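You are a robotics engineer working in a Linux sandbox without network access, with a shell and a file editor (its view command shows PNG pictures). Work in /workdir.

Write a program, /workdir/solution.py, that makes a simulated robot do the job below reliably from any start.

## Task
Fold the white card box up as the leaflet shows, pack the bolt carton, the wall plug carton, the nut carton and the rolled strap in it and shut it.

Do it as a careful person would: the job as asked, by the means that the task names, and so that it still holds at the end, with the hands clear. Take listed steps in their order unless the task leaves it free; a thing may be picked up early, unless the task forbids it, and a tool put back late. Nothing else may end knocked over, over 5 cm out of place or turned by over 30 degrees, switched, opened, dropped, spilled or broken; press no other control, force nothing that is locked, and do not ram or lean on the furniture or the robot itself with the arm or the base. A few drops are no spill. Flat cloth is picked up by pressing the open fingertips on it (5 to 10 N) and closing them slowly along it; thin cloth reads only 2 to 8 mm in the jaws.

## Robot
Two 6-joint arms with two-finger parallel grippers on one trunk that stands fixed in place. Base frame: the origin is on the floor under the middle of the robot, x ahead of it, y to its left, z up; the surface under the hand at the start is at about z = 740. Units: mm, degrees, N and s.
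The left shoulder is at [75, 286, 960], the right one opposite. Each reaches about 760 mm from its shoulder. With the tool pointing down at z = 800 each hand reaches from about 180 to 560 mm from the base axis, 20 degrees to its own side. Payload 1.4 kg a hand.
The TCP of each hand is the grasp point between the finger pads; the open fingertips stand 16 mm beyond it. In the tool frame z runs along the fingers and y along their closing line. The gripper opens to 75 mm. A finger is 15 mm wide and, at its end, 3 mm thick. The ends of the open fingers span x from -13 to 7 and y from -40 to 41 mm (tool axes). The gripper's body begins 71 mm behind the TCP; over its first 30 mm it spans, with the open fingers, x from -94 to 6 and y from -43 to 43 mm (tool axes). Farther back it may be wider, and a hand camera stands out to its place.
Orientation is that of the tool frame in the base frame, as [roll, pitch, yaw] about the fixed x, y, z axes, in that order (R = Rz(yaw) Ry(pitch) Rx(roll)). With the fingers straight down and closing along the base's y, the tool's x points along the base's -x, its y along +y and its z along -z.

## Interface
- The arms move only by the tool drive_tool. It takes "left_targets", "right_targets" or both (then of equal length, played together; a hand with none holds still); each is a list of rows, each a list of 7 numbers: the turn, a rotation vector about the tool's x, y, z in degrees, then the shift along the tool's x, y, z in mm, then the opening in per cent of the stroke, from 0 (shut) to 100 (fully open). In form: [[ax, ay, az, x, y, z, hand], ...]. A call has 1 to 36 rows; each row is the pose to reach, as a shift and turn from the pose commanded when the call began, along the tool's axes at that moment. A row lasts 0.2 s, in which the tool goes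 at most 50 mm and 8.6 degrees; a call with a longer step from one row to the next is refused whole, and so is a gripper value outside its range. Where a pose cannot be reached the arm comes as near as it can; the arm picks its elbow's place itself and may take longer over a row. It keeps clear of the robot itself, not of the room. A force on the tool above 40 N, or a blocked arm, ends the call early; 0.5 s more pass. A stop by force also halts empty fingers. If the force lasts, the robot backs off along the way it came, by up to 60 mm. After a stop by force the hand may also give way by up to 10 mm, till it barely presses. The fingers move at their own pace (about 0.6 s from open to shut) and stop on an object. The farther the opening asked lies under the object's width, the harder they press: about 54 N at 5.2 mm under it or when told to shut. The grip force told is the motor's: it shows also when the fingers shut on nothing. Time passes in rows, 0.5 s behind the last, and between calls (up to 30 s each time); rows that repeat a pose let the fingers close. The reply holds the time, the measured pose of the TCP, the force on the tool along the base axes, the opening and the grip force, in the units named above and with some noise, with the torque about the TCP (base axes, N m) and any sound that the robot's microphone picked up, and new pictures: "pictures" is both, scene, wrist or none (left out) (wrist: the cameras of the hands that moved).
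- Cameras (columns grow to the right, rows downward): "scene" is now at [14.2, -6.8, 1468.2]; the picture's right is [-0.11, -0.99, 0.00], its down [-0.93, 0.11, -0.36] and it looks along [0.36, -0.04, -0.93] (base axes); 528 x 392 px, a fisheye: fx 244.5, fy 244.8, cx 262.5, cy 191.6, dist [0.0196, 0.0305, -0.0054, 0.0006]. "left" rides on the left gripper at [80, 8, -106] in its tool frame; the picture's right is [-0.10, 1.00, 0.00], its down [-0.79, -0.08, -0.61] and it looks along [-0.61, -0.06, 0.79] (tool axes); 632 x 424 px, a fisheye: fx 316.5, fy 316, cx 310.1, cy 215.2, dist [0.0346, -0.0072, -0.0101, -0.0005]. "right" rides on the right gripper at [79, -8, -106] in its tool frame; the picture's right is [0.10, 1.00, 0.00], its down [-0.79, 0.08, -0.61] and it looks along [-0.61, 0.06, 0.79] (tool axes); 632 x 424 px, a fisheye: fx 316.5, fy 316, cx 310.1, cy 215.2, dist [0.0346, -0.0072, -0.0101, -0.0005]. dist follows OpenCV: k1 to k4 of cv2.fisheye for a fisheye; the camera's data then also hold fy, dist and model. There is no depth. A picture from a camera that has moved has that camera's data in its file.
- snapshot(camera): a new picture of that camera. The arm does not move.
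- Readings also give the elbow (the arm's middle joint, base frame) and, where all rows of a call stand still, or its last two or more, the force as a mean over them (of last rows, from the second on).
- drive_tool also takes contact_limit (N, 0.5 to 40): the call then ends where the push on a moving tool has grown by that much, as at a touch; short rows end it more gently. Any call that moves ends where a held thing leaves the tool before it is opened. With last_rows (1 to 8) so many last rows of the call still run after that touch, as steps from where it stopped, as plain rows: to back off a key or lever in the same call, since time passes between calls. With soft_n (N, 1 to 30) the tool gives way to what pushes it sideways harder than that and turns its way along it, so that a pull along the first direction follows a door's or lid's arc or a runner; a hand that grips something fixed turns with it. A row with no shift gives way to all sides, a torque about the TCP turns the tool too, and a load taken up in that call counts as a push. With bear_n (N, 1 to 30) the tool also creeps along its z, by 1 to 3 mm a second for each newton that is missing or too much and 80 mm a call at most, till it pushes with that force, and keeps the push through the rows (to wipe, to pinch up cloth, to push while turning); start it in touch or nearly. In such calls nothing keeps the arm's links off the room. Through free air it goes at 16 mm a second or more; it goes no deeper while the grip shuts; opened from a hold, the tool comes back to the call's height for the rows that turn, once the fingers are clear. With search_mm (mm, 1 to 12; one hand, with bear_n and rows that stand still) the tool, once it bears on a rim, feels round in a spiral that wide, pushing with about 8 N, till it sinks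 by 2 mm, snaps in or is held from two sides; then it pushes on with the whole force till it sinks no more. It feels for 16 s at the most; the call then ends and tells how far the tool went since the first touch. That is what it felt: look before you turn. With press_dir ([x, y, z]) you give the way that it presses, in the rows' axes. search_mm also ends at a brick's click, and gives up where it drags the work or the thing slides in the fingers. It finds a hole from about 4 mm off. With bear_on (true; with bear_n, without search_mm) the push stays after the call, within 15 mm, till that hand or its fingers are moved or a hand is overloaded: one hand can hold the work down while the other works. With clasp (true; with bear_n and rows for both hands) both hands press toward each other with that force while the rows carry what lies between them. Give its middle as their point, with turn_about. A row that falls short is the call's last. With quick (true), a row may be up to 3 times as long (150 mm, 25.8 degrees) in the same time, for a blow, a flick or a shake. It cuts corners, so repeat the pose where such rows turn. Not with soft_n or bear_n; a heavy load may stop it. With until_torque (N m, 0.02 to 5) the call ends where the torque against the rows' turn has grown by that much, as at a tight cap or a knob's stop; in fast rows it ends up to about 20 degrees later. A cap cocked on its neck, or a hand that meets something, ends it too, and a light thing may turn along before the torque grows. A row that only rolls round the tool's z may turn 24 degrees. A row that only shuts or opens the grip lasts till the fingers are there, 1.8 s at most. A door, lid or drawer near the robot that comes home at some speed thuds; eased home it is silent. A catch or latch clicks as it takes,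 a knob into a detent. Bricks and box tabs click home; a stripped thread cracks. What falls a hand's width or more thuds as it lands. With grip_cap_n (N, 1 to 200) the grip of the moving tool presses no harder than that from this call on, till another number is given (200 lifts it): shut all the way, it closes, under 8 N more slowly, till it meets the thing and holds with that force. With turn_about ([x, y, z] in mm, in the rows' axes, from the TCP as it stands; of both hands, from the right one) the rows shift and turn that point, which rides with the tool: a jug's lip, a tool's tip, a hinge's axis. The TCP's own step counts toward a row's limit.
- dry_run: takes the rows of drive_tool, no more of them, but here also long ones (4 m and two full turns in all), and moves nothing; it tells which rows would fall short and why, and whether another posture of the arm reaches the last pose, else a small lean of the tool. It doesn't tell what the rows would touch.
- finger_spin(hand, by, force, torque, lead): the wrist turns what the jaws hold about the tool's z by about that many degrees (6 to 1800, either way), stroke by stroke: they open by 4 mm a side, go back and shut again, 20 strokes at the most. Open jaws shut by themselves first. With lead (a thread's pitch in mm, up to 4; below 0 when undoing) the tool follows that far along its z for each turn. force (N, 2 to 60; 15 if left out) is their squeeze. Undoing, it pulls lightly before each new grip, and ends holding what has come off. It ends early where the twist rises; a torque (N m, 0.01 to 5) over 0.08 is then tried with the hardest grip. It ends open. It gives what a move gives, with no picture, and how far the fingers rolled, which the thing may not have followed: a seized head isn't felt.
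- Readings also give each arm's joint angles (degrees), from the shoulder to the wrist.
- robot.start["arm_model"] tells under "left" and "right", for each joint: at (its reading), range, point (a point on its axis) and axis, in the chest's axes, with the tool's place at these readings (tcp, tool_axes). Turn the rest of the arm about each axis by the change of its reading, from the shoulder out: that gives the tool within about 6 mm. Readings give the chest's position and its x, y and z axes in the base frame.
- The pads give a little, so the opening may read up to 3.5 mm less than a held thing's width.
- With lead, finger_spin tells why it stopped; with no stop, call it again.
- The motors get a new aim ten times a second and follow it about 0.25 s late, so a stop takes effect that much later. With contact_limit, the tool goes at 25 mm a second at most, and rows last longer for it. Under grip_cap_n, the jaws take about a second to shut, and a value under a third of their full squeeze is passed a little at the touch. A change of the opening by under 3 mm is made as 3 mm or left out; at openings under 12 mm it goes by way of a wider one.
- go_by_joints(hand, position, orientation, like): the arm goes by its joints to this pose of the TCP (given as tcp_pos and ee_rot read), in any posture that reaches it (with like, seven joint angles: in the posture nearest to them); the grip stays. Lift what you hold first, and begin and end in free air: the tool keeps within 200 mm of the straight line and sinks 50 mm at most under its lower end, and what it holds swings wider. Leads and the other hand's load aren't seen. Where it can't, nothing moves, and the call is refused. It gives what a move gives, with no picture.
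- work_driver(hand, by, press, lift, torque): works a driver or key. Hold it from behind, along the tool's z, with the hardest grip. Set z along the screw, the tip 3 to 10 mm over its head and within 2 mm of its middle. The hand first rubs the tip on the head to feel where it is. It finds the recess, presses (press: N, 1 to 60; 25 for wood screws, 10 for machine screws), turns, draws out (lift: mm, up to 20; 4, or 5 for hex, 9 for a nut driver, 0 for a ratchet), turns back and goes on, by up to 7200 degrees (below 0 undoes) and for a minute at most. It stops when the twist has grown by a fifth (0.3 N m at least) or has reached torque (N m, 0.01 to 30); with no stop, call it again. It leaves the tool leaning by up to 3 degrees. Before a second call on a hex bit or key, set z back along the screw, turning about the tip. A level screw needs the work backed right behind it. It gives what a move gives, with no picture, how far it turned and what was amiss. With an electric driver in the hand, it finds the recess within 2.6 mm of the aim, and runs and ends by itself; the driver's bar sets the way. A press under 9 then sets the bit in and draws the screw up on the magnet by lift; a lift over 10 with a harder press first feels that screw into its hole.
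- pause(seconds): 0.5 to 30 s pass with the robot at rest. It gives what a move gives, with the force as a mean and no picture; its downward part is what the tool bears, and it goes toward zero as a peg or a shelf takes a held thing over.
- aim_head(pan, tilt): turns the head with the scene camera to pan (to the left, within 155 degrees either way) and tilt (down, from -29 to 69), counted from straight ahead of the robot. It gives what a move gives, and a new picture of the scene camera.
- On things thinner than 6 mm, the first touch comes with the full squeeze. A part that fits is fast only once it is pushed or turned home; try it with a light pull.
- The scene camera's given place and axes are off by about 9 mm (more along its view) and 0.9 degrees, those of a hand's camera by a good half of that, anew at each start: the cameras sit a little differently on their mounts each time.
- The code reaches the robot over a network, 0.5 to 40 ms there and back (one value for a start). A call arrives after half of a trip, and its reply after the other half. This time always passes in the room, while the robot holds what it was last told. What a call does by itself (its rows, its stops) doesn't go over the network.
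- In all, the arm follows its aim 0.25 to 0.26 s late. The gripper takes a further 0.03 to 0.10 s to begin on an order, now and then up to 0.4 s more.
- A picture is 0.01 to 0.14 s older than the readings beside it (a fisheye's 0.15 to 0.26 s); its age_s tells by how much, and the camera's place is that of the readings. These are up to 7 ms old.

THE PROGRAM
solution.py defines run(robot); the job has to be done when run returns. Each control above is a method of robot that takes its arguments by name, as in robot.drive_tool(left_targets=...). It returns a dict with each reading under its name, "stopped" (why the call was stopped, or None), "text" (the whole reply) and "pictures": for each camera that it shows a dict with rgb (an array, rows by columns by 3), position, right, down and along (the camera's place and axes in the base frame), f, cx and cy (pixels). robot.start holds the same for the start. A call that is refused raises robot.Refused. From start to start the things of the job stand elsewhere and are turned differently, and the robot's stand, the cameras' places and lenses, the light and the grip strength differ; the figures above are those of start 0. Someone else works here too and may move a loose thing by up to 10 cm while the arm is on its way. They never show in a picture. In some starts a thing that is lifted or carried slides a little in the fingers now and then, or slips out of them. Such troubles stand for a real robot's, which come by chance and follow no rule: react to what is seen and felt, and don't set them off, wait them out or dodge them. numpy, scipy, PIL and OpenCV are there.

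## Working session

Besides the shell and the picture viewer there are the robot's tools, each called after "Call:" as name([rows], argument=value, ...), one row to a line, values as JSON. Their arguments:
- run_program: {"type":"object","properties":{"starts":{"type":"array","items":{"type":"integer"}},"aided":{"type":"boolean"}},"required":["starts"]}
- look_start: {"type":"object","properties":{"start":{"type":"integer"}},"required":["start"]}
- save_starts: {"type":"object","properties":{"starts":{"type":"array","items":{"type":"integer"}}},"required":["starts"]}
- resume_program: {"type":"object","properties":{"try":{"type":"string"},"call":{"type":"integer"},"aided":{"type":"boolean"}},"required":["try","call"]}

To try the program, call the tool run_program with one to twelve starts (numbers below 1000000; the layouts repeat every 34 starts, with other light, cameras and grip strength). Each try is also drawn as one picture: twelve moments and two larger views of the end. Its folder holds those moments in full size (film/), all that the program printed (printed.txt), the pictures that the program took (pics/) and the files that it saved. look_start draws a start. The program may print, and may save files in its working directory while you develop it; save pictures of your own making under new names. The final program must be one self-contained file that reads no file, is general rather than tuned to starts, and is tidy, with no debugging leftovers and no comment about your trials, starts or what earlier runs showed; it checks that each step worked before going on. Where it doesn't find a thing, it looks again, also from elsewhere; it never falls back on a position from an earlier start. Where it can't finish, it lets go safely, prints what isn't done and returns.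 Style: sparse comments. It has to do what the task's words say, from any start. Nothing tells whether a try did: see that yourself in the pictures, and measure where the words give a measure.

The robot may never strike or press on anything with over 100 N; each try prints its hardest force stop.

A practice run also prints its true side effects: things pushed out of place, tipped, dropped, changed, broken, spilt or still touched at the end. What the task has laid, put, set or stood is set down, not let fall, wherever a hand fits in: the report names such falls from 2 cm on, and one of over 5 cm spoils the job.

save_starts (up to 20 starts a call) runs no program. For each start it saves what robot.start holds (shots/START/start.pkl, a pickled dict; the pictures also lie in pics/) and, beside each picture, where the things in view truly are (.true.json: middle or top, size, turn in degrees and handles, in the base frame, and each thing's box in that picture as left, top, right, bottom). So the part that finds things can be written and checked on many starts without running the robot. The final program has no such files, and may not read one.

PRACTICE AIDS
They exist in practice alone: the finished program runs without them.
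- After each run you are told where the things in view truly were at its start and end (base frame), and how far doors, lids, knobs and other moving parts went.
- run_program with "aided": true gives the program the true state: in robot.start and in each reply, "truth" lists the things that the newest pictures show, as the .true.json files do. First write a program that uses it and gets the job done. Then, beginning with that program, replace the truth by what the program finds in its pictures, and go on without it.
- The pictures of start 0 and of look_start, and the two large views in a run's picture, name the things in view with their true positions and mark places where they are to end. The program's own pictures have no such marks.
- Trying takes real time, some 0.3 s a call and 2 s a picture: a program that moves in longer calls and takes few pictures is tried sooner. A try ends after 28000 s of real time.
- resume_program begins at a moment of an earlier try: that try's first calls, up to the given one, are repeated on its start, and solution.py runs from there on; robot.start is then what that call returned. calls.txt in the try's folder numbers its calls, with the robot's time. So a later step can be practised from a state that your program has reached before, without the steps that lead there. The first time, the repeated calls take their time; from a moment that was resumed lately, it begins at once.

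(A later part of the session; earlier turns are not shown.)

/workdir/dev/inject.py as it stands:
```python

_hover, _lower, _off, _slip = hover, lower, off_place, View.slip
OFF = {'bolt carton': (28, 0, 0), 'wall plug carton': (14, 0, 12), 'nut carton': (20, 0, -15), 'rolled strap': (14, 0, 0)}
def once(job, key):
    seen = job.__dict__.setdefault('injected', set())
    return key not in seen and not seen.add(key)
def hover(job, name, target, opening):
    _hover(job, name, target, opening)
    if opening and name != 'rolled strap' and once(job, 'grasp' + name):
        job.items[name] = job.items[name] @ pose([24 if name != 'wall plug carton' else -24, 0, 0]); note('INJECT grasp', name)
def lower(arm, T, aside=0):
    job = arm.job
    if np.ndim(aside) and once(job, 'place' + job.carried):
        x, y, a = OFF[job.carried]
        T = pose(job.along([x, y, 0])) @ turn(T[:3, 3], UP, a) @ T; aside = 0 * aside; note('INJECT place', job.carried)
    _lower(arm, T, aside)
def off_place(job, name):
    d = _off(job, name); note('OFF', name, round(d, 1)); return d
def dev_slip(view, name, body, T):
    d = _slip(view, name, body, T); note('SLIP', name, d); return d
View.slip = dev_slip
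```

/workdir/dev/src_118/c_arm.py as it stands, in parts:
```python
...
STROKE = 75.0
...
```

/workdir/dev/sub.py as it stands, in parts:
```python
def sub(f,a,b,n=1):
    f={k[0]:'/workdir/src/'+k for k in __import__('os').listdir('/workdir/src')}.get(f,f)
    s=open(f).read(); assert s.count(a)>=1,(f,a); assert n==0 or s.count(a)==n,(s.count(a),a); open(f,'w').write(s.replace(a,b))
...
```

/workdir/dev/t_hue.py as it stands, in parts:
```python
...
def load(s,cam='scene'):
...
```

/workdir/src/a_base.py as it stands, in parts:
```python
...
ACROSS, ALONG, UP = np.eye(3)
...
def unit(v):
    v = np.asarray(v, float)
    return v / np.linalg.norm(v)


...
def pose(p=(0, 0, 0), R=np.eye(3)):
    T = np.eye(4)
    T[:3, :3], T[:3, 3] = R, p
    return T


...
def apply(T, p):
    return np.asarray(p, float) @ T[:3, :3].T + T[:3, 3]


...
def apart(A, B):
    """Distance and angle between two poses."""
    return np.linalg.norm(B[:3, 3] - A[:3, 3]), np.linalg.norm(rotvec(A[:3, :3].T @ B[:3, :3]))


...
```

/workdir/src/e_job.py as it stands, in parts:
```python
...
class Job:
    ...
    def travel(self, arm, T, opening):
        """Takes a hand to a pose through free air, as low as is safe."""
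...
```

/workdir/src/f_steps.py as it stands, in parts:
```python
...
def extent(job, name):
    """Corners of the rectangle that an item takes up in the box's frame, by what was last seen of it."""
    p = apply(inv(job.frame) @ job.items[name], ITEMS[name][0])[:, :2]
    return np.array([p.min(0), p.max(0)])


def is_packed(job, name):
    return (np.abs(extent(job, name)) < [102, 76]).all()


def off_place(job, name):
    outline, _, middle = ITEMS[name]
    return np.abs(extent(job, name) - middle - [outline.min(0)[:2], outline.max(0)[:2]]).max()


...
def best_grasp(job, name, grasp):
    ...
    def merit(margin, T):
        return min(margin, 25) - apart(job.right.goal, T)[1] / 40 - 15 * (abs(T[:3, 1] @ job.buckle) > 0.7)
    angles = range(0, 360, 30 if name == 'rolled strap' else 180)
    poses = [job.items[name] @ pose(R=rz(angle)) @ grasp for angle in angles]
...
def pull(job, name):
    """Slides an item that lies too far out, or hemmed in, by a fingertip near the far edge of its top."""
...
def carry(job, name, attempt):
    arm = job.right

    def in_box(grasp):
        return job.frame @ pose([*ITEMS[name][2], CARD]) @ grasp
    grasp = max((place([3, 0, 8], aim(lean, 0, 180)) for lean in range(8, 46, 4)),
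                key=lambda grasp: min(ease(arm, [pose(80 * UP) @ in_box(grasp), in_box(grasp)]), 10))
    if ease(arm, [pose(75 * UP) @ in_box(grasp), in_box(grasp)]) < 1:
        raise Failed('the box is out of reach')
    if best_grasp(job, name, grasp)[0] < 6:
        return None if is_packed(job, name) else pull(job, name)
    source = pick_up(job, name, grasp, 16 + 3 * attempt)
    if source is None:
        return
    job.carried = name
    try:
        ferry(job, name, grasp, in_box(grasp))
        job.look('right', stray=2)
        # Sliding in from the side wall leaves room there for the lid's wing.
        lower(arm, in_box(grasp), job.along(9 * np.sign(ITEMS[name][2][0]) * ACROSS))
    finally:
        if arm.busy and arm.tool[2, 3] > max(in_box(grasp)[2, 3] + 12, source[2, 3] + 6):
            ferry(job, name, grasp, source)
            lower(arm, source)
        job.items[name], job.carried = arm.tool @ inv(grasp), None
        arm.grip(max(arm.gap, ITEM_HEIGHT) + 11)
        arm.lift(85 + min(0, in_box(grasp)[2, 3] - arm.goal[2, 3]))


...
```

```bash
cd /workdir; python3 dev/pv.py 122_start700 406r 412r 414r 416r; cp pics/m.png pics/m1.png; python3 dev/pv.py 117_start700 350r 356r; python3 - <<'E'
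import pickle,glob,numpy as np
exec(open('/workdir/src/a_base.py').read())
np.set_printoptions(suppress=True,linewidth=200,precision=1)
for run,a,b in (('122_start700',405,411),('117_start700',349,355)):
    L,K=pickle.load(open(f'runs/{run}/log.pkl','rb'))
    for l in L:
        if a<=l['n']<=b and 'right_tcp_pos' in l['now']:
            r=l['now']; print(run,l['n'],l['at'][:20],apply(l['tool']['right'],[0,0,16]),apply(l['want']['right'],[0,0,16]),np.array(r['right_wrist_force']),r['right_opening'],np.array(r['right_joint angles']))
E
```

```text
122_start700 405 travel<hover<hover [ 713.4 -104.1  811.2] [ 714.7 -102.2  814.5] [-0.7  0.6  0.7] 0.0 [12.2 65.1  0.  57.  10.  86.5 89.8]
122_start700 407 pull<carry<pack [717.2 -96.5 774. ] [714.6 -99.3 774.5] [-4.5 -2.6  9.4] 0.0 [12.9 70.8  0.  56.7  4.5 86.4 89.7]
122_start700 408 pull<carry<pack [ 496.2 -182.5  754.8] [ 513.5 -178.1  774.5] [ 2.3 -0.5 -0.1] 0.0 [  6.9  36.5   0.  131.6 -29.7  83.3  83.9]
122_start700 409 pull<carry<pack [ 498.6 -181.8  757.3] [ 513.5 -178.1  774.5] [ 0.2 -0.4 -2.5] 0.0 [  7.   36.2   0.  131.3 -30.5  83.3  84. ]
122_start700 410 lift<pull<carry [ 515.7 -177.1  837.1] [ 513.5 -178.1  834.5] [-0.3 -0.4 -1.7] 0.0 [  7.   23.2   0.  129.5 -21.5  82.3  85.1]
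122_start700 411 grip<pull<carry [ 515.7 -177.9  836.7] [ 513.5 -178.1  834.5] [ 0.1 -0.4 -1.3] 74.9 [  6.9  23.2   0.  129.3 -21.   82.3  85.1]
117_start700 349 travel<hover<pull [ 714.  -102.4  810.6] [ 715.9 -101.4  814.5] [-0.4  0.5  0.2] 0.0 [12.4 65.2  0.  57.1  9.5 86.8 89.9]
117_start700 351 pull<carry<pack [716.7 -96.2 774.1] [714.6 -98.1 774.5] [-2.5 -2.   9.3] 0.0 [12.9 70.5  0.  57.6  3.6 86.3 89.8]
117_start700 352 pull<carry<pack [ 512.5 -178.1  774.4] [ 513.5 -178.1  774.5] [4.  0.8 5.1] 0.0 [  6.8  36.    0.  131.7 -34.7  82.3  85. ]
117_start700 353 pull<carry<pack [ 510.3 -177.9  772.3] [ 513.5 -178.1  774.5] [-0.1 -1.   1.7] 0.0 [  6.9  35.9   0.  131.7 -34.9  82.3  85.1]
117_start700 354 lift<pull<carry [ 515.1 -177.7  836.5] [ 513.5 -178.1  834.5] [-0.5  0.1 -0.7] 0.0 [  6.8  23.2   0.  129.4 -21.   82.   85.2]
117_start700 355 grip<pull<carry [ 514.4 -177.8  835.8] [ 513.5 -178.1  834.5] [ 0.4  0.6 -2.1] 74.9 [  6.8  23.2   0.  129.4 -20.8  82.   85.1]
```

View /workdir/pics/m1.png

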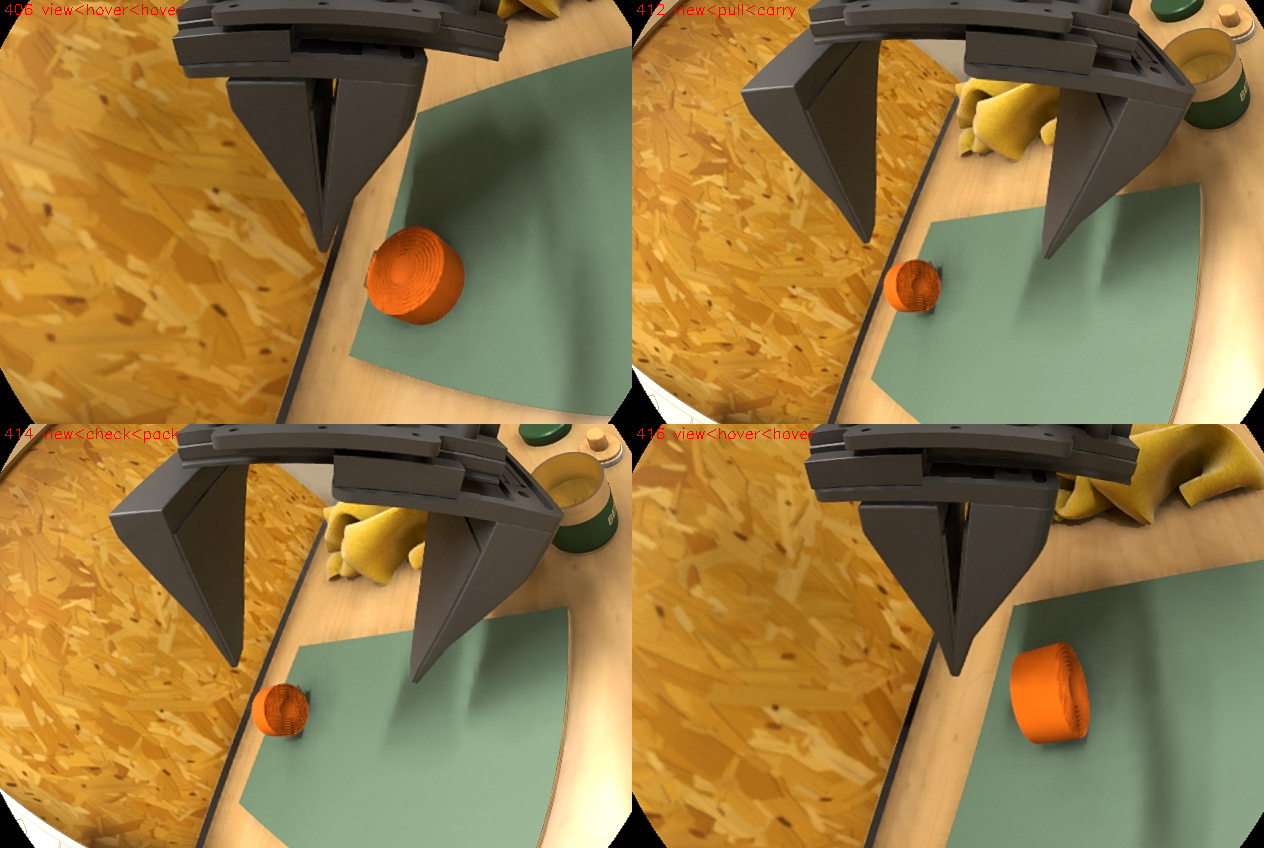

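```bash
cd /workdir; cat > /tmp/e.py <<'E'
exec(open('/workdir/dev/sub.py').read())
sub('f', """def off_place(job, name):""", """def is_on_card(job, name):
    x, y = extent(job, name).mean(0)
    return abs(x) < 105 and -80 < y < 270


def off_place(job, name):""")
sub('f', """        return min(margin, 25) - apart(job.right.goal, T)[1] / 40 - 15 * (abs(T[:3, 1] @ job.buckle) > 0.7)
""", """        twist = apart(job.right.goal, T)[1]
        stay = 12 * (twist < 10 and margin > 6)
        return min(margin, 25) + stay - twist / 40 - 15 * (abs(T[:3, 1] @ job.buckle) > 0.7)
""")
sub('f', """        return None if is_packed(job, name) else pull(job, name)
""", """        if is_on_card(job, name):
            return job.travel(arm, pose(75 * UP) @ in_box(grasp), STROKE)
        return pull(job, name)
""")
E
cat dev/sub.py; python3 /tmp/e.py; grep -n "def ease" -A14 src/f_steps.py
```

```text
def sub(f,a,b,n=1):
    f={k[0]:'/workdir/src/'+k for k in __import__('os').listdir('/workdir/src')}.get(f,f)
    s=open(f).read(); assert s.count(a)>=1,(f,a); assert n==0 or s.count(a)==n,(s.count(a),a); open(f,'w').write(s.replace(a,b))
def cut(f,a,b,new):
    f={k[0]:'/workdir/src/'+k for k in __import__('os').listdir('/workdir/src')}.get(f,f)
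    s=open(f).read(); assert s.count(a)==1,(s.count(a),a); i=s.index(a); j=s.index(b,i+1); open(f,'w').write(s[:i]+new+s[j:])
52:def ease(arm, path):
53-    """Least margin that the arm has along a path."""
54-    q, worst = arm.solve(path[0]), 99
55-    for T in path:
56-        if q is None:
57-            return -99
58-        q, miss = arm.chain.ik(T, q)
59-        worst = min(worst, (q - arm.chain.lo).min(), (arm.chain.hi - q).min(), q[2] - 35, 99 - 99 * miss,
60-                    plate_gap(arm_beads(arm.chain, q, 40)) - 6)
61-    return worst
62-
63-
64-def outward(job, arm, p):
65-    """Heading from the shoulder to a point, in the box's frame, and how far that is."""
66-    way = p[:2] - arm.chain.point[0, :2]
```

```bash
cd /workdir; cat > /tmp/e.py <<'E'
exec(open('/workdir/dev/sub.py').read())
sub('f', """        twist = apart(job.right.goal, T)[1]
        stay = 12 * (twist < 10 and margin > 6)
        return min(margin, 25) + stay - twist / 40 - 15 * (abs(T[:3, 1] @ job.buckle) > 0.7)
""", """        twist, by_buckle = apart(job.right.goal, T)[1], abs(T[:3, 1] @ job.buckle) > 0.7
        return min(margin, 25) - twist / 40 + (-15 if by_buckle else 12 * (twist < 10 and margin > 6))
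""")
E
python3 /tmp/e.py; sh dev/mk.sh "" 117_start700 pack; cat dev/inject.py >> solution.py; python3 -c "import solution"; sed -n 806,990p src/f_steps.py
```

```text
resume 117_start700 278
    job.items.clear()


# Shutting

def on_lid(job, back, lid, r):
    """Pose, opening and force with which one finger bears on the lid while the other backs the wall."""
    poses, R = unfold(job.frame, dict(back=back, lid=lid)), job.frame[:3, :3] @ aim(52, -90, 180)
    r = min(r, 36.5 / np.sin(np.radians(max(lid, 1))))
    push = 110 / (r + 50 * (back < 88)) * (poses['lid'][:3, 2] - 0.4 * poses['lid'][:3, 1])
    return touching(poses, 'lid', [0, 129.9 + r, 0], R, 62, [0, -31, 16]), 62, push


def lower_lid(job, arm, backer):
    """Brings the lid most of the way down, while the other hand keeps the box from sliding."""
    v, tip = job.along(ALONG), np.array([0, -31, 16])
    stop = job.at([0, -79, 36], aim(56, 60, 150))
    job.travel(backer, pose(-20 * v) @ stop, 0)
    backer.move(stop, force=1.5 * v, step=10, still=1)
    back, lid = job.angles['back'], job.angles['lid']
    low = max(58, lid + 3)
    plan = [on_lid(job, *state) for state in np.r_[np.linspace((back, lid, 70), (90, min(lid + 10, low), 52), 14),
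                                                   np.linspace((90, min(lid + 13, low), 51), (90, low, 43), 8)]]
    job.travel(arm, pose(30 * v) @ plan[0][0], plan[0][1])
    arm.play(plan[:7], point=tip)
    backer.move(stop, force=3.5 * v)
    arm.play(plan[7:], point=tip, still=2)
    backer.move([stop, pose(-45 * v) @ stop], step=15)
    job.belief.reset('back', 89, 0.5)
    job.belief.reset('lid', low + 1, 0.5)
    if apart(arm.tool, arm.goal)[0] > 16:
        raise Stopped('the lid does not come down')


def tuck_flap(job, arm, holder, push):
    """One finger bends the flap in, the other then takes the lid down until the flap is behind the front wall."""
    R, wide, narrow = aim(46, 84, 174), 48, 31
    tip = lower_tip(R, narrow)

    def at(lid, flap, opening, push=0, down=0):
        p = apply(unfold(np.eye(4), dict(back=90, lid=lid, flap=flap))['flap'], [0, 301, 0])
        return job.at(p, R, lower_tip(R, opening)), opening, job.along(push * unit([0, 76.6, 55] - p) - down * UP)
    job.travel(arm, pose(job.along([0, -45, 10])) @ at(60, 57, wide)[0], wide)
    job.look(arm.h, 'scene', stray=3, loose={'back': 2, 'lid': 5, 'flap': 3})
    lid, flap = job.angles['lid'], job.angles['flap']
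    plan = [at(lid, flap + more, wide, force) for more, force in ((0, 0), (6, 3), (16, 4))]
    plan += [at(lid, angle, wide, push) for angle in np.linspace(flap + 28, 98, 3)]
    plan += [at(max(lid, angle), 112, opening, push) for angle, opening in ((61, wide), (62, 40), (63, narrow))]
    plan += [at(max(lid, angle), 112, narrow, push, down) for angle, down in ((68, 1), (74, 2), (80, 3))]
    arm.move(plan[0][0] @ pose([0, 0, -20]))
    arm.play(plan, point=tip, still=2)
    lag = (arm.goal - arm.tool)[:3, 3]
    caught = max(lag @ job.along(ALONG), -lag[2]) > 6
    if not caught:
        holder.move(pose(-13 * UP) @ holder.goal, force=holder.push - 2 * UP, point=holder.point, still=1)
    arm.move([arm.goal, arm.goal @ pose([0, 0, -75])], point=tip, step=12, still=2)
    if caught:
        raise Stopped('the flap is caught')
    job.belief.reset('back', 87, 2)
    inside, outside = {'lid': (77, 88), 'flap': (90, 92)}, {'lid': (66, 86), 'flap': (30, 55)}
    job.look(arm.h, 'scene', stray=3, unknown=[inside, outside])


def press_lid(job, arm, holder, push):
    """Presses the tucked lid home, and tells by the fingertips' height whether it went all the way."""
    R = job.frame[:3, :3] @ aim(36, 70, 160)
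    path = [touching(unfold(job.frame, dict(back=90, lid=lid)), 'lid', [0, 240, 0], R) for lid in (56, 72, 83, 88, 88)]
    if holder.busy:
        arm.move(pose((path[0][2, 3] - arm.goal[2, 3]) * UP) @ arm.goal, 0)
    else:
        job.park(holder)
        job.travel(arm, path[0], 0)
    arm.move(path, force=np.outer([0, 0, 2, 2.5, push], job.along([0, -0.5, -1])), step=14, still=3)
    home = apply(inv(job.frame) @ arm.tool, TIP)[2] < 60
    if holder.busy:
        holder.move([holder.goal, holder.goal @ pose([0, 0, -60])], point=holder.point)
    arm.lift(90)
    return home


def shut(job):
    left, right = job.arms
    down = {'back': (88, 88), 'lid': (77, 92), 'flap': (87, 87)}
    sprung = {'back': (32, 62), 'lid': (24, 60), 'flap': (15, 59)}
    pressed = False

    def is_tucked():
        return job.angles['flap'] > 72 and job.angles['back'] + job.angles['lid'] > 158

    def close(attempt):
        nonlocal pressed
        pressed = False
        if not is_tucked():
            seize(job)
            steer(job, right, *clear_of_board(job, [PANELS['floor'][3]], max(410, job.edge + 65), 170, 4))
            let_go(job, right)
            job.look('right', 'scene', stray=3, loose={'back': 3, 'lid': 3, 'flap': 3})
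            lower_lid(job, left, right)
            tuck_flap(job, right, left, 6 + attempt)
        pressed = is_tucked() and press_lid(job, right, left, 3 + attempt)

    def is_covered():
        view, grid = job.view('scene'), np.mgrid[-90:91:6, -60:61:6, 25:26].reshape(3, -1).T
        uv = view.project(apply(job.frame, grid))
        showing = sum((sample(view.likeness(name), uv, 0) > 0).sum() for name in ITEMS)
        return showing < 10 and sample(view.hidden, uv, 1).mean() < 0.3

    def is_shut():
        if left.busy:
            job.back_off(left)
        job.park(right)
        job.look('scene', stray=3, unknown=down if pressed and is_covered() else [down, sprung])
        if is_tucked():
            # Seen from behind, a lid that is ajar stands out against the bench.
            job.travel(left, job.at([0, 70, 150], aim(10, -90, 130)), STROKE)
            job.look('left', stray=3, unknown=down)
        else:
            job.travel(left, job.at([-140, 70, 160], aim(18, 0, 180)), STROKE)
            job.look('left', 'scene', stray=3, unknown=[down, sprung])
            job.park(left)
        return pressed and is_tucked() and job.angles['back'] + job.angles['lid'] > 176
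    if job.angles['back'] < 45 or not is_shut():
        job.insist('the lid is not shut', right, close, is_shut)


def slide_in(job):
    """Pushes the shut box back where it overhangs the bench's edge."""
    left = job.left

    def overhang():
        return job.edge + 102 - job.frame[0, 3]

    def push(_):
        inward, way = job.along(ACROSS), overhang() + 10
        T = touching(unfold(job.frame, job.angles), 'near side', [-120, 0, 0], job.frame[:3, :3] @ aim(20, 0, 90))
        job.travel(left, pose(-20 * inward) @ T, 0)
        job.belief.reset('box', job.belief['box'] + [*(way * inward[:2]), 0], [6, 4, 3])
        left.move([pose(d * inward) @ T for d in (0, way, way, way - 20)], step=10, still=1)

    def check():
        job.travel(left, job.at([-60, 70, 150], aim(10, -90, 130)), STROKE)
        job.look('left', 'scene', stray=3)
        return overhang() < 15
    if overhang() >= 15:
        job.insist('the box overhangs the bench', left, push, check, 2)


STEPS = [(survey, 'finding the things'), (prepare, 'laying the blank ready'), (fold_sides, 'the sides'),
         (fold_ears, 'the ears'), (fold_front, 'the front wall'), (fold_back, 'the back wall'),
         (fold_wings, "the lid's wings"), (fold_flap, "the lid's flap"), (pack, 'packing'), (shut, 'shutting the lid'),
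         (slide_in, "sliding the box in from the bench's edge")]


def withdraw(job):
    """Lets go of everything and takes both hands away."""
    for arm in job.arms:
        try:
            if arm is job.right and arm.busy and job.belief['tilt'] > 5:
                steer(job, arm)
            if arm.busy:
                job.back_off(arm)
            job.park(arm)
        except (Failed, job.robot.Refused) as trouble:
            print(f'The {arm.h} arm stays where it is: {trouble}.')
    job.belief.reset('tilt', 0, 0.05)


def run(robot):
    """Each step picks up where things stand, so after a setback it is simply begun again."""
    job, steps, setbacks = Job(robot), list(STEPS), 0
    while steps:
        try:
            steps[0][0](job)
            del steps[0]
        except (Failed, robot.Refused, np.linalg.LinAlgError) as trouble:
            withdraw(job)
            setbacks += 1
            if setbacks > 5:
                print(f'Stopped: {trouble}. Not done: ' + ', '.join(what for _, what in steps) + '.')
                return
    withdraw(job)
```

Call:
resume_program(try="117_start700", call=278, aided=true)

```text
start 700: the program ran to its end; ended at 1260 s after 352 calls; force stops 0; side effects: wax tin was pushed out of place; goods board was pushed out of place; picture: runs/123_start700/film.png
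truly, at the start (base frame, mm): white card box middle [447.0, 210.0, 741.0], turned -4.0 degrees; bolt carton middle [502.0, -140.0, 763.0], turned 87.0 degrees; white card box inside top [447.0, 212.0, 743.0], turned -4.0 degrees; wall plug carton middle [576.0, -125.0, 763.0], turned 87.0 degrees; nut carton middle [645.0, -179.0, 763.0], turned 87.0 degrees; rolled strap middle [710.0, -108.0, 763.0], turned 87.0 degrees; wax tin middle [420.0, -315.0, 761.0], turned -90.0 degrees; white card box left front ear middle [312.0, 117.0, 741.0], turned to -0.0 degrees (shut 90.0, open 0.0); white card box left side middle [319.0, 219.0, 741.0], turned to -0.0 degrees (shut 90.0, open 0.0); white card box front wall middle [440.0, 107.0, 741.0], turned to -0.0 degrees (shut 90.0, open 0.0); white card box wall top middle [438.0, 78.0, 741.0], turned to -0.0 degrees (shut 90.0, open 0.0); white card box inner wall middle [436.0, 48.0, 741.0], turned to -0.0 degrees (shut 90.0, open 0.0); wax pad middle [380.0, -388.0, 750.0], turned -90.0 degrees; white card box left back ear middle [326.0, 321.0, 741.0], turned to 0.0 degrees (shut 90.0, open 0.0); fittings board middle [607.0, -147.0, 746.0], turned 87.0 degrees; white card box back wall middle [454.0, 313.0, 741.0], turned to -0.0 degrees (shut 90.0, open 0.0)
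truly, at the end (base frame, mm): white card box middle [376.0, 172.0, 741.0], turned -41.0 degrees; bolt carton middle [341.0, 173.0, 754.0], turned -46.0 degrees; white card box inside top [377.0, 174.0, 743.0], turned -41.0 degrees; wall plug carton middle [355.0, 229.0, 754.0], turned -44.0 degrees; nut carton middle [403.0, 182.0, 754.0], turned -38.0 degrees; rolled strap middle [413.0, 82.0, 766.0], turned -131.0 degrees; wax pad middle [343.0, -420.0, 750.0], turned -110.0 degrees; white card box left lid wing middle [402.0, 352.0, 838.0], turned to 83.5 degrees (shut 90.0, open 0.0); wax tin middle [391.0, -411.0, 761.0], turned -139.0 degrees; wax tin lid middle [420.0, -460.0, 746.0], turned -90.0 degrees; white card box lid flap middle [509.0, 323.0, 902.0], turned to 57.5 degrees (shut 90.0, open 0.0); white card box left back ear middle [371.0, 276.0, 768.0], turned to 87.6 degrees (shut 90.0, open 0.0); white card box lid middle [486.0, 297.0, 824.0], turned to 25.5 degrees (shut 90.0, open 0.0); white card box left side middle [299.0, 240.0, 768.0], turned to 89.0 degrees (shut 90.0, open 0.0); white card box back wall middle [442.0, 247.0, 754.0], turned to 27.8 degrees (shut 90.0, open 0.0); fittings board middle [531.0, -293.0, 746.0], turned 106.0 degrees
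truly, parts that move: white card box left front ear turns from 90 (shut) to 0 (open) degrees: -0 at the start, -0 to 89.6 on the way, 89.6 at the end; white card box left side turns from 90 (shut) to 0 (open) degrees: -0 at the start, -0 to 89.1 on the way, 89 at the end; white card box front wall turns from 90 (shut) to 0 (open) degrees: -0 at the start, -0 to 89.6 on the way, 89.5 at the end; white card box wall top turns from 90 (shut) to 0 (open) degrees: -0 at the start, -0 to 87.5 on the way, 85.5 at the end; white card box inner wall turns from 90 (shut) to 0 (open) degrees: -0 at the start, -0 to 94.2 on the way, 93.7 at the end; white card box left back ear turns from 90 (shut) to 0 (open) degrees: 0 at the start, 0 to 88.5 on the way, 87.6 at the end; white card box back wall turns from 90 (shut) to 0 (open) degrees: -0 at the start, -0 to 29.5 on the way, 27.8 at the end; white card box lid flap turns from 90 (shut) to 0 (open) degrees: 57.8 at the start, 57.5 to 57.8 on the way, 57.5 at the end
FAILED in pack Failed('the rolled strap is nowhere to be seen')
FAILED in pack Failed('the front wall could not be gripped')
FAILED in pack Failed('the front wall could not be gripped')
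FAILED in pack Failed('the front wall could not be gripped')
FAILED in pack Failed('the front wall could not be gripped')
FAILED in pack Failed('the front wall could not be gripped')
Stopped: the front wall could not be gripped. Not done: packing, shutting the lid, sliding the box in from the bench's edge.
```

```bash
cd /workdir; grep -v "False False" runs/123_start700/notes.txt | cut -c1-200 | sed -n '28,130p'
```

```text
[333] check<pack spot wall plug carton right [ 500. -185.  752.] ('err', array([-8.2,  0.5,  0.5]), 1, 'tilt', 0)
[336] hover<hover<pick_up spot wall plug carton right [ 507. -187.  752.] ('err', array([-1.4, -1.9,  0.5]), -2, 'tilt', 0)
[336] INJECT grasp wall plug carton
[339] SLIP wall plug carton 26
[342] check<pack spot wall plug carton right [ 504. -188.  752.] ('err', array([-3.7, -3. ,  0.5]), 2, 'tilt', 0)
[344] hover<hover<pick_up spot wall plug carton right [ 507. -189.  752.] ('err', array([-0.9, -4.2,  0.5]), 0, 'tilt', 0)
[347] SLIP wall plug carton 4
[351] carry<pack r q 53 0.73 [367  85  37   0] err [-6.5 -1.6  0.5  0. ]
[351] INJECT place wall plug carton
[356] check<pack spot wall plug carton right [326.  92. 743.] ('err', array([-6.4, -1.9,  0.4]), 2, 'tilt', 0)
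[356] OFF wall plug carton 16.6
[358] hover<hover<pick_up spot wall plug carton right [328.  95. 743.] ('err', array([-4.4,  1.3,  0.4]), 0, 'tilt', 0)
[361] SLIP wall plug carton 6
[364] carry<pack r q 58 0.72 [368  85  37   0] err [-5.8 -2.2  0.5  0. ]
[369] check<pack spot wall plug carton right [315.  79. 744.] ('err', array([-7.4, -2.9,  0.7]), -2, 'tilt', 0)
[369] OFF wall plug carton 4.5
[371] hover<hover<pull spot nut carton right [ 636. -176.  752.] ('err', array([-9.3,  2.9,  0.5]), -2, 'tilt', 0)
[371] hover<hover<pull spot rolled strap right [ 698. -108.  752.] ('err', array([-12.3,  -0.5,   0.5]), -87, 'tilt', 0)
[371]   LOW elbow/gap/limit/plate/block pull<carry<pack right [ 68.2 509.2  28.7  66.   -1.8] [ 7.3 59.7 70.9 21.7 88.5 87.8]
[372]   LOW elbow/gap/limit/plate/block pull<carry<pack right [ 71.3 471.9  29.5  66.   -2.7] [  9.3  33.8 119.4   0.9  89.5  88.5]
[377] pull<carry<pack spot nut carton right [ 497. -185.  752.] ('err', array([-8.6,  0.1,  0.5]), 1, 'tilt', 0)
[378] check<pack spot nut carton right [ 497. -185.  752.] ('err', array([-8.6,  0.1,  0.5]), 1, 'tilt', 0)
[381] hover<hover<pick_up spot nut carton right [ 504. -190.  752.] ('err', array([-1.8, -5.1,  0.5]), 1, 'tilt', 0)
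[381] INJECT grasp nut carton
[384] SLIP nut carton 20
[387] check<pack spot nut carton right [ 502. -188.  752.] ('err', array([-4.1, -2.7,  0.5]), 1, 'tilt', 0)
[389] hover<hover<pick_up spot nut carton right [ 503. -188.  752.] ('err', array([-3.3, -3.1,  0.5]), 1, 'tilt', 0)
[392] SLIP nut carton 2
[396] carry<pack r q 46 0.85 [368  85  37   0] err [-5.6 -1.7  0.3  0. ]
[396] INJECT place nut carton
[396]   LOW elbow/gap/limit/plate/block lower<lower<carry right [ 21.6 231.4   3.6  66.  175.2] [53.6 72.1 37.4 55.9 99.1 33.6]
[399]   LOW elbow/gap/limit/plate/block lift<carry<pack right [ 18.5 231.6   0.5  66.  157.6] [53.5 72.4 18.5 75.  99.  33.4]
[401] check<pack spot nut carton right [391. 140. 744.] ('err', array([-1.8,  4.3,  0.8]), 0, 'tilt', 0)
[401] OFF nut carton 31.7
[401]   LOW elbow/gap/limit/plate/block travel<carry<pack right [ 20.2 233.    2.2  66.  171.5] [54.9 53.1 57.2 48.8 95.4 18.5]
[403] check<pack spot nut carton right [388. 136. 744.] ('err', array([-4.6,  0.3,  0.8]), 3, 'tilt', 0)
[403] OFF nut carton 26.5
[405] check<pack spot nut carton right [388. 135. 744.] ('err', array([-5.4, -0.5,  0.8]), 3, 'tilt', 0)
[405] OFF nut carton 25.4
[407] hover<hover<pick_up spot nut carton right [388. 135. 744.] ('err', array([-4.6, -0.5,  0.8]), 0, 'tilt', 0)
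[410] SLIP nut carton 4
[413] carry<pack r q 49 0.86 [368  86  37   0] err [-5.5 -1.5  0.2  0. ]
[418] check<pack spot nut carton right [369. 121. 744.] ('err', array([-3.5, -2.3,  0.7]), -1, 'tilt', 0)
[418] OFF nut carton 3.1
[420] hover<hover<pull spot rolled strap right [ 697. -106.  752.] ('err', array([-12.7,   1.9,   0.5]), -87, 'tilt', 0)
[420]   LOW elbow/gap/limit/plate/block pull<carry<pack right [ 57.1 507.3  27.6  66.   -3.4] [12.8 71.6 57.6  8.5 87.3 88.7]
[421]   LOW elbow/gap/limit/plate/block pull<carry<pack right [ 57.9 470.4  30.   66.   -4.6] [  6.9  36.2 132.2 -28.9  83.4  83.2]
[429] search_item<pull<carry spot rolled strap scene [640. 106. 741.] ('err', array([ -0.4,   5.1, -11.3]), -89, 'tilt', 90)
[431] search_item<check<pack spot rolled strap scene [639. 106. 741.] ('err', array([ -1.1,   5.1, -11.3]), -89, 'tilt', 90)
[433] hover<hover<pull spot rolled strap right [646.  97. 741.] ('err', array([  5.7,  -4.1, -11.3]), -89, 'tilt', 90)
[433]   LOW elbow/gap/limit/plate/block pull<carry<pack right [ 41.8 413.6  23.8  66.   -4.7] [29.8 83.5 42.2  4.1 86.9 89.2]
[434]   LOW elbow/gap/limit/plate/block pull<carry<pack right [ 42.4 435.7  24.4  66.  -12. ] [  0.7  44.7 128.9 -39.7  66.2  69.7]
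[435]   LOW elbow/gap/limit/plate/block pull<carry<pack right [128.6 496.3  46.4  66.  -12. ] [  1.1  44.3 128.6 -41.4  64.5  70.8]
[436]   LOW elbow/gap/limit/plate/block lift<pull<carry right [128.2 492.7  43.8  66.   -5. ] [  1.1  30.8 128.9 -31.1  62.8  72.2]
[442] search_item<pull<carry spot rolled strap scene [591.  98. 741.] ('err', array([-8.7,  1.4,  0.7]), -7, 'tilt', 0)
[444] search_item<check<pack spot rolled strap scene [591.  98. 741.] ('err', array([-8.7,  1.4,  0.7]), -7, 'tilt', 0)
[446] hover<hover<pull spot rolled strap right [592.  94. 741.] ('err', array([-7.9, -3.4,  0.7]), -7, 'tilt', 0)
[447]   LOW elbow/gap/limit/plate/block pull<carry<pack right [ 58.9 397.9  30.1  66.   -6.9] [  1.7  41.  122.3 -20.6  69.4  64.9]
[448]   LOW elbow/gap/limit/plate/block pull<carry<pack right [122.1 497.6  52.   66.   -0.3] [  2.2  40.7 122.1 -22.1  67.2  66. ]
[452] pull<carry<pack spot rolled strap right [ 497. -176.  741.] ('err', array([-9.4, -2.7,  0.7]), -5, 'tilt', 0)
[453] check<pack spot rolled strap right [ 497. -176.  741.] ('err', array([-9.4, -2.7,  0.7]), -5, 'tilt', 0)
[455] hover<hover<pick_up spot rolled strap right [ 499. -175.  741.] ('err', array([-7.4, -1.5,  0.7]), -5, 'tilt', 0)
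[455]   LOW elbow/gap/limit/plate/block pick_up<carry<pack right [ 91.  456.1  56.1  66.   -2.5] [ 19.4  45.2  93.   24.8 108.7  49. ]
[456]   LOW elbow/gap/limit/plate/block grip<pick_up<carry right [ 93.  461.4  63.2  66.   -2.5] [ 19.4  45.2  93.   24.8 108.7  49. ]
[457]   LOW elbow/gap/limit/plate/block grip<pick_up<carry right [ 93.  461.4  63.2  66.   -2.5] [ 19.4  45.2  93.   24.8 108.7  49. ]
[458]   LOW elbow/gap/limit/plate/block lift<pick_up<carry right [ 87.4 454.6  49.7  66.   -2.5] [ 19.4  36.9  87.4  38.3 108.7  49. ]
[460] check<pack spot rolled strap right [ 495. -179.  741.] ('err', array([-8.4, -3.5,  0.7]), -5, 'tilt', 0)
[462] hover<hover<pick_up spot rolled strap right [ 495. -181.  741.] ('err', array([-8. , -6.3,  0.7]), -5, 'tilt', 0)
[462]   LOW elbow/gap/limit/plate/block pick_up<carry<pack right [ 98.3 506.8  66.6  66.   -2.5] [ 14.2  41.6 100.6  13.8  83.3 -12.1]
[463]   LOW elbow/gap/limit/plate/block grip<pick_up<carry right [100.6 506.9  74.2  66.   -2.5] [ 14.2  41.6 100.6  13.8  83.3 -12.1]
[467] carry<pack r q 39 0.79 [369  86  37   0] err [-4.5 -1.4 -0.   0. ]
[467] INJECT place rolled strap
[468]   !! lower<lower<carry stopped in row 6 (right hand): the held thing left the tool; the commanded pose is now the measured one
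[471] check<pack spot rolled strap right [473. 109. 744.] ('err', array([  4.3,   1.5, -11.3]), 53, 'tilt', 90)
[474] check<pack spot rolled strap right [480. 116. 741.] ('err', array([ 11.1,   7.9, -14.3]), 53, 'tilt', 90)
[476] hover<hover<pull spot rolled strap right [470. 105. 744.] ('err', array([  1.1,  -2.9, -11.3]), 53, 'tilt', 90)
[477]   LOW elbow/gap/limit/plate/block pull<carry<pack right [ 72.5 300.1  31.6  66.   -1.8] [  4.3  42.4 102.2  13.9  75.7  54.7]
[488] search_item<pull<carry spot rolled strap right [466. -39. 741.] ('err', array([  6.2,   1.5, -14.3]), -77, 'tilt', 90)
[489] check<pack spot rolled strap right [466. -39. 741.] ('err', array([  6.2,   1.5, -14.3]), -77, 'tilt', 90)
[491] hover<hover<pick_up spot rolled strap right [467. -35. 741.] ('err', array([  7. ,   4.7, -14.3]), -77, 'tilt', 90)
[491]   LOW elbow/gap/limit/plate/block pick_up<carry<pack right [ 87.7 419.6  62.9  66.   -2.5] [33.7 47.5 89.6 18.2 91.5  6.4]
[492]   LOW elbow/gap/limit/plate/block grip<pick_up<carry right [ 89.6 425.5  69.8  66.   -2.5] [33.7 47.5 89.6 18.2 91.5  6.4]
[497] carry<pack rs q -18 -0.21 [369  86  37   0] err [ -4.1 -78.2  76.   -8. ]
[512] FAILED Failed('the rolled strap is nowhere to be seen') 
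[515] == pack clock 1056.4
[518] approach<take_wall<seize rs q -36 -0.32 [369  86  37   0] err [ -6.5 -86.4  78.    0. ]
[525] approach<take_wall<seize rs q -35 -0.30 [369  86  37   0] err [ -6.5 -86.4  78.    0. ]
[532] approach<take_wall<seize rs q -36 -0.31 [369  86  37   0] err [ -6.5 -86.4  78.    0. ]
[536] FAILED Failed('the front wall could not be gripped') 
[538] == pack clock 1096.9
[541] approach<take_wall<seize rs q -36 -0.31 [369  86  37   0] err [ -6.5 -86.4  78.    0. ]
[548] approach<take_wall<seize rs q -36 -0.31 [369  86  37   0] err [ -6.5 -86.4  78.    0. ]
[555] approach<take_wall<seize rs q -36 -0.32 [369  86  37   0] err [ -6.5 -86.4  78.    0. ]
[559] FAILED Failed('the front wall could not be gripped') 
[561] == pack clock 1137.5
[564] approach<take_wall<seize rs q -36 -0.31 [369  86  37   0] err [ -6.5 -86.4  78.    0. ]
[571] approach<take_wall<seize rs q -36 -0.31 [369  86  37   0] err [ -6.5 -86.4  78.    0. ]
[578] approach<take_wall<seize rs q -37 -0.32 [369  86  37   0] err [ -6.5 -86.4  78.    0. ]
[582] FAILED Failed('the front wall could not be gripped') 
[584] == pack clock 1178.6
[587] approach<take_wall<seize rs q -31 -0.29 [369  86  37   0] err [ -6.5 -86.4  78.    0. ]
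[594] approach<take_wall<seize rs q -36 -0.32 [369  86  37   0] err [ -6.5 -86.4  78.    0. ]
[601] approach<take_wall<seize rs q -36 -0.32 [369  86  37   0] err [ -6.5 -86.4  78.    0. ]
```

View /workdir/runs/123_start700/film.png

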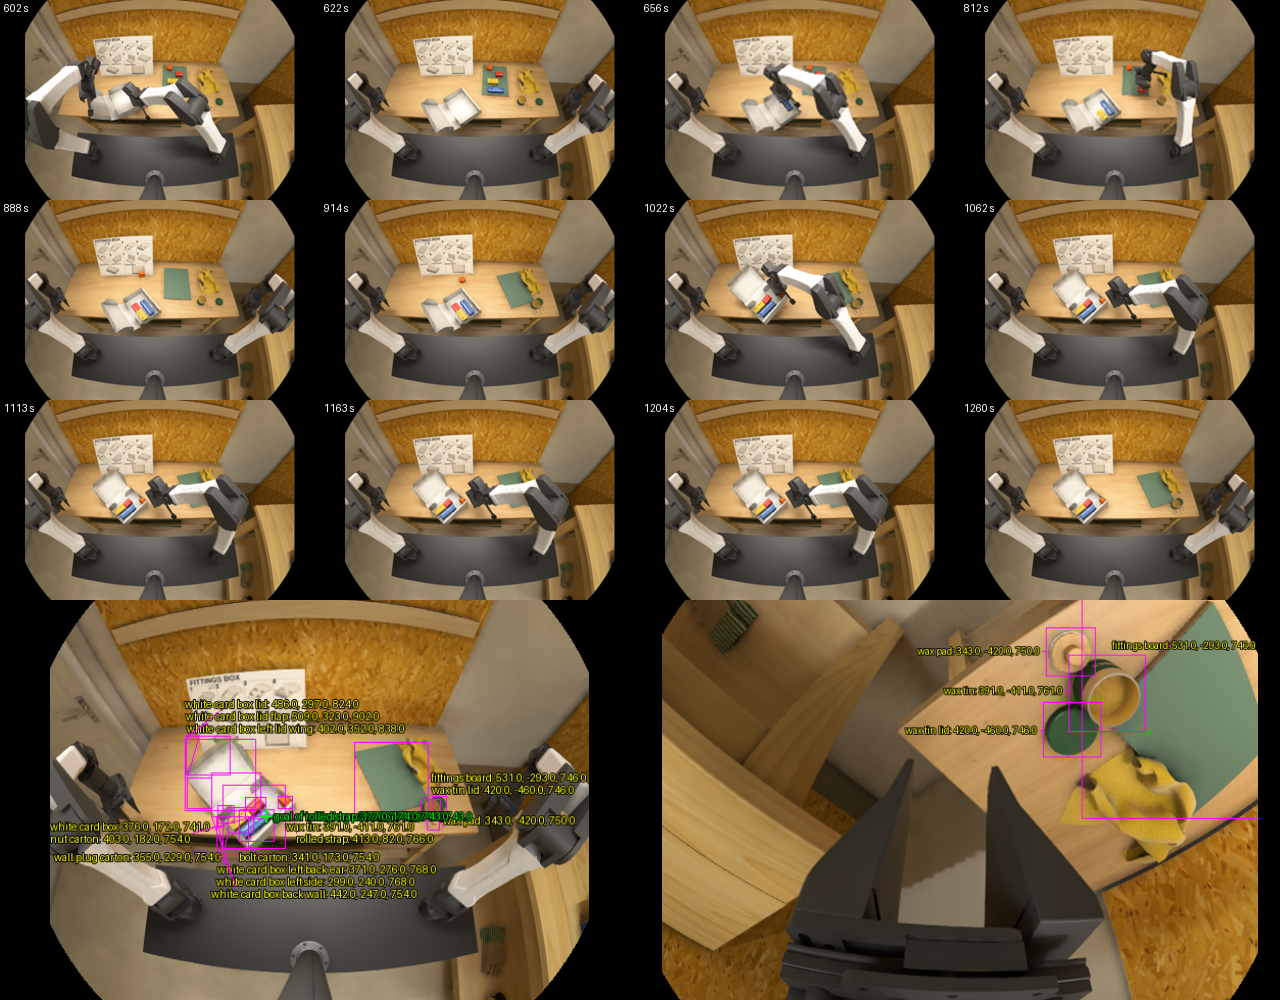

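```bash
cd /workdir; cat > dev/t_pull.py <<'E'
import pickle,glob,sys,numpy as np
exec(open('/workdir/src/a_base.py').read())
np.set_printoptions(suppress=True,linewidth=200,precision=1)
N=['bolt carton','wall plug carton','nut carton','rolled strap']
for d in sorted(sum((glob.glob(f'runs/{a}*') for a in sys.argv[1:]),[])):
    try: L,K=pickle.load(open(d+'/log.pkl','rb'))
    except Exception: continue
    def truth(ls):
        out={}
        for l in ls:
            for t in l['now'].get('truth',[]) if l['now'].get('pictures') else []:
                if t['name'] in N: out.setdefault(t['name'],np.array(t['middle']))
        return out
    for i,l in enumerate(L[:-6]):
        if l['name']=='drive_tool' and l['at'].startswith('pull<') and not L[i-1]['at'].startswith('pull<'):
            tip=lambda l,k='tool':apply(l[k]['right'],[0,0,16])
            a,b=truth(L[i::-1][:8]),truth(L[i+1:i+12])
            p0,p1=tip(l),tip(L[i+1]); w=tip(l,'want')
            if not a: continue
            n=min(a,key=lambda n:np.linalg.norm(a[n][:2]-p0[:2]))
            way=(p1-p0)[:2]; u=way/np.linalg.norm(way); out=unit(w[:2]-[75,-286])
            moved=(b[n]-a[n])[:2] if n in b else np.zeros(2)
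            print(d[5:],l['n'],n[:5],'far %.0f'%np.linalg.norm(w[:2]-[75,-286]),'skid %.1f side %.1f dz %.1f'%((p0-w)[:2]@out,np.cross(out,(p0-w)[:2]),(p0-w)[2]),'way %.0f slip along %.1f across %.1f'%(np.linalg.norm(way),(way-moved)@u,np.cross(u,way-moved)),'F',np.array(l['now']['right_wrist_force']))
E
python3 dev/t_pull.py 10 11 12 2>&1 | grep -v Warn | cut -c1-160 | head -120
```

```text
Traceback (most recent call last):
  File "/workdir/dev/t_pull.py", line 17, in <module>
    a,b=truth(L[i::-1][:8]),truth(L[i+1:i+12])
        ~~~~~^^^^^^^^^^^^^^
  File "/workdir/dev/t_pull.py", line 12, in truth
    if t['name'] in N: out.setdefault(t['name'],np.array(t['middle']))
                                                         ~^^^^^^^^^^
KeyError: 'middle'
```

```bash
cd /workdir; grep -n "truth" dev/hooks.py | head; python3 - <<'E'
import pickle
L,K=pickle.load(open('runs/123_start700/log.pkl','rb'))
l=next(l for l in L if l['n']==420); print([t for t in l['now']['truth'] if 'strap' in t['name']])
E
```

```text
9:class D: n = 0; log = []; out = None; truth = {}; box = None; things = {}; shown = {}; looks = []; marks = {}; fresh = set()
20:    s['now'] = {k: v for k, v in job.now.items() if k not in ('pictures', 'truth')}
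21:    return copy.deepcopy((s, job.belief.x, job.belief.P, [{k: v for k, v in a.__dict__.items() if k not in ('job', 'chain')} for a in job.arms], D.truth, D.box, D.things))
23:    s, x, P, arms, D.truth, D.box, D.things = copy.deepcopy(state)
31:    for t in r.get('truth', []) if r.get('pictures') else []:
32:        if 'now' in t: D.truth[SHORT.get(t['name'][15:], t['name'])] = t['now']; D.fresh.add(SHORT.get(t['name'][15:]))
57:        tr = D.truth.get(name) if name in D.fresh else None
79:    D.out = open('notes.txt', 'w'); first = 0; D.n, D.log, D.looks, D.truth, D.box, D.things, D.shown, D.marks = 0, [], [], {}, None, {}, {}, {}
[{'name': 'rolled strap', 'centre': [710.0, -108.0, 763.0], 'size': [47.0, 49.0, 22.0], 'yaw': 87.0, 'tilt': 0, 'foot_top_z': [752.0, 774.0]}]
```

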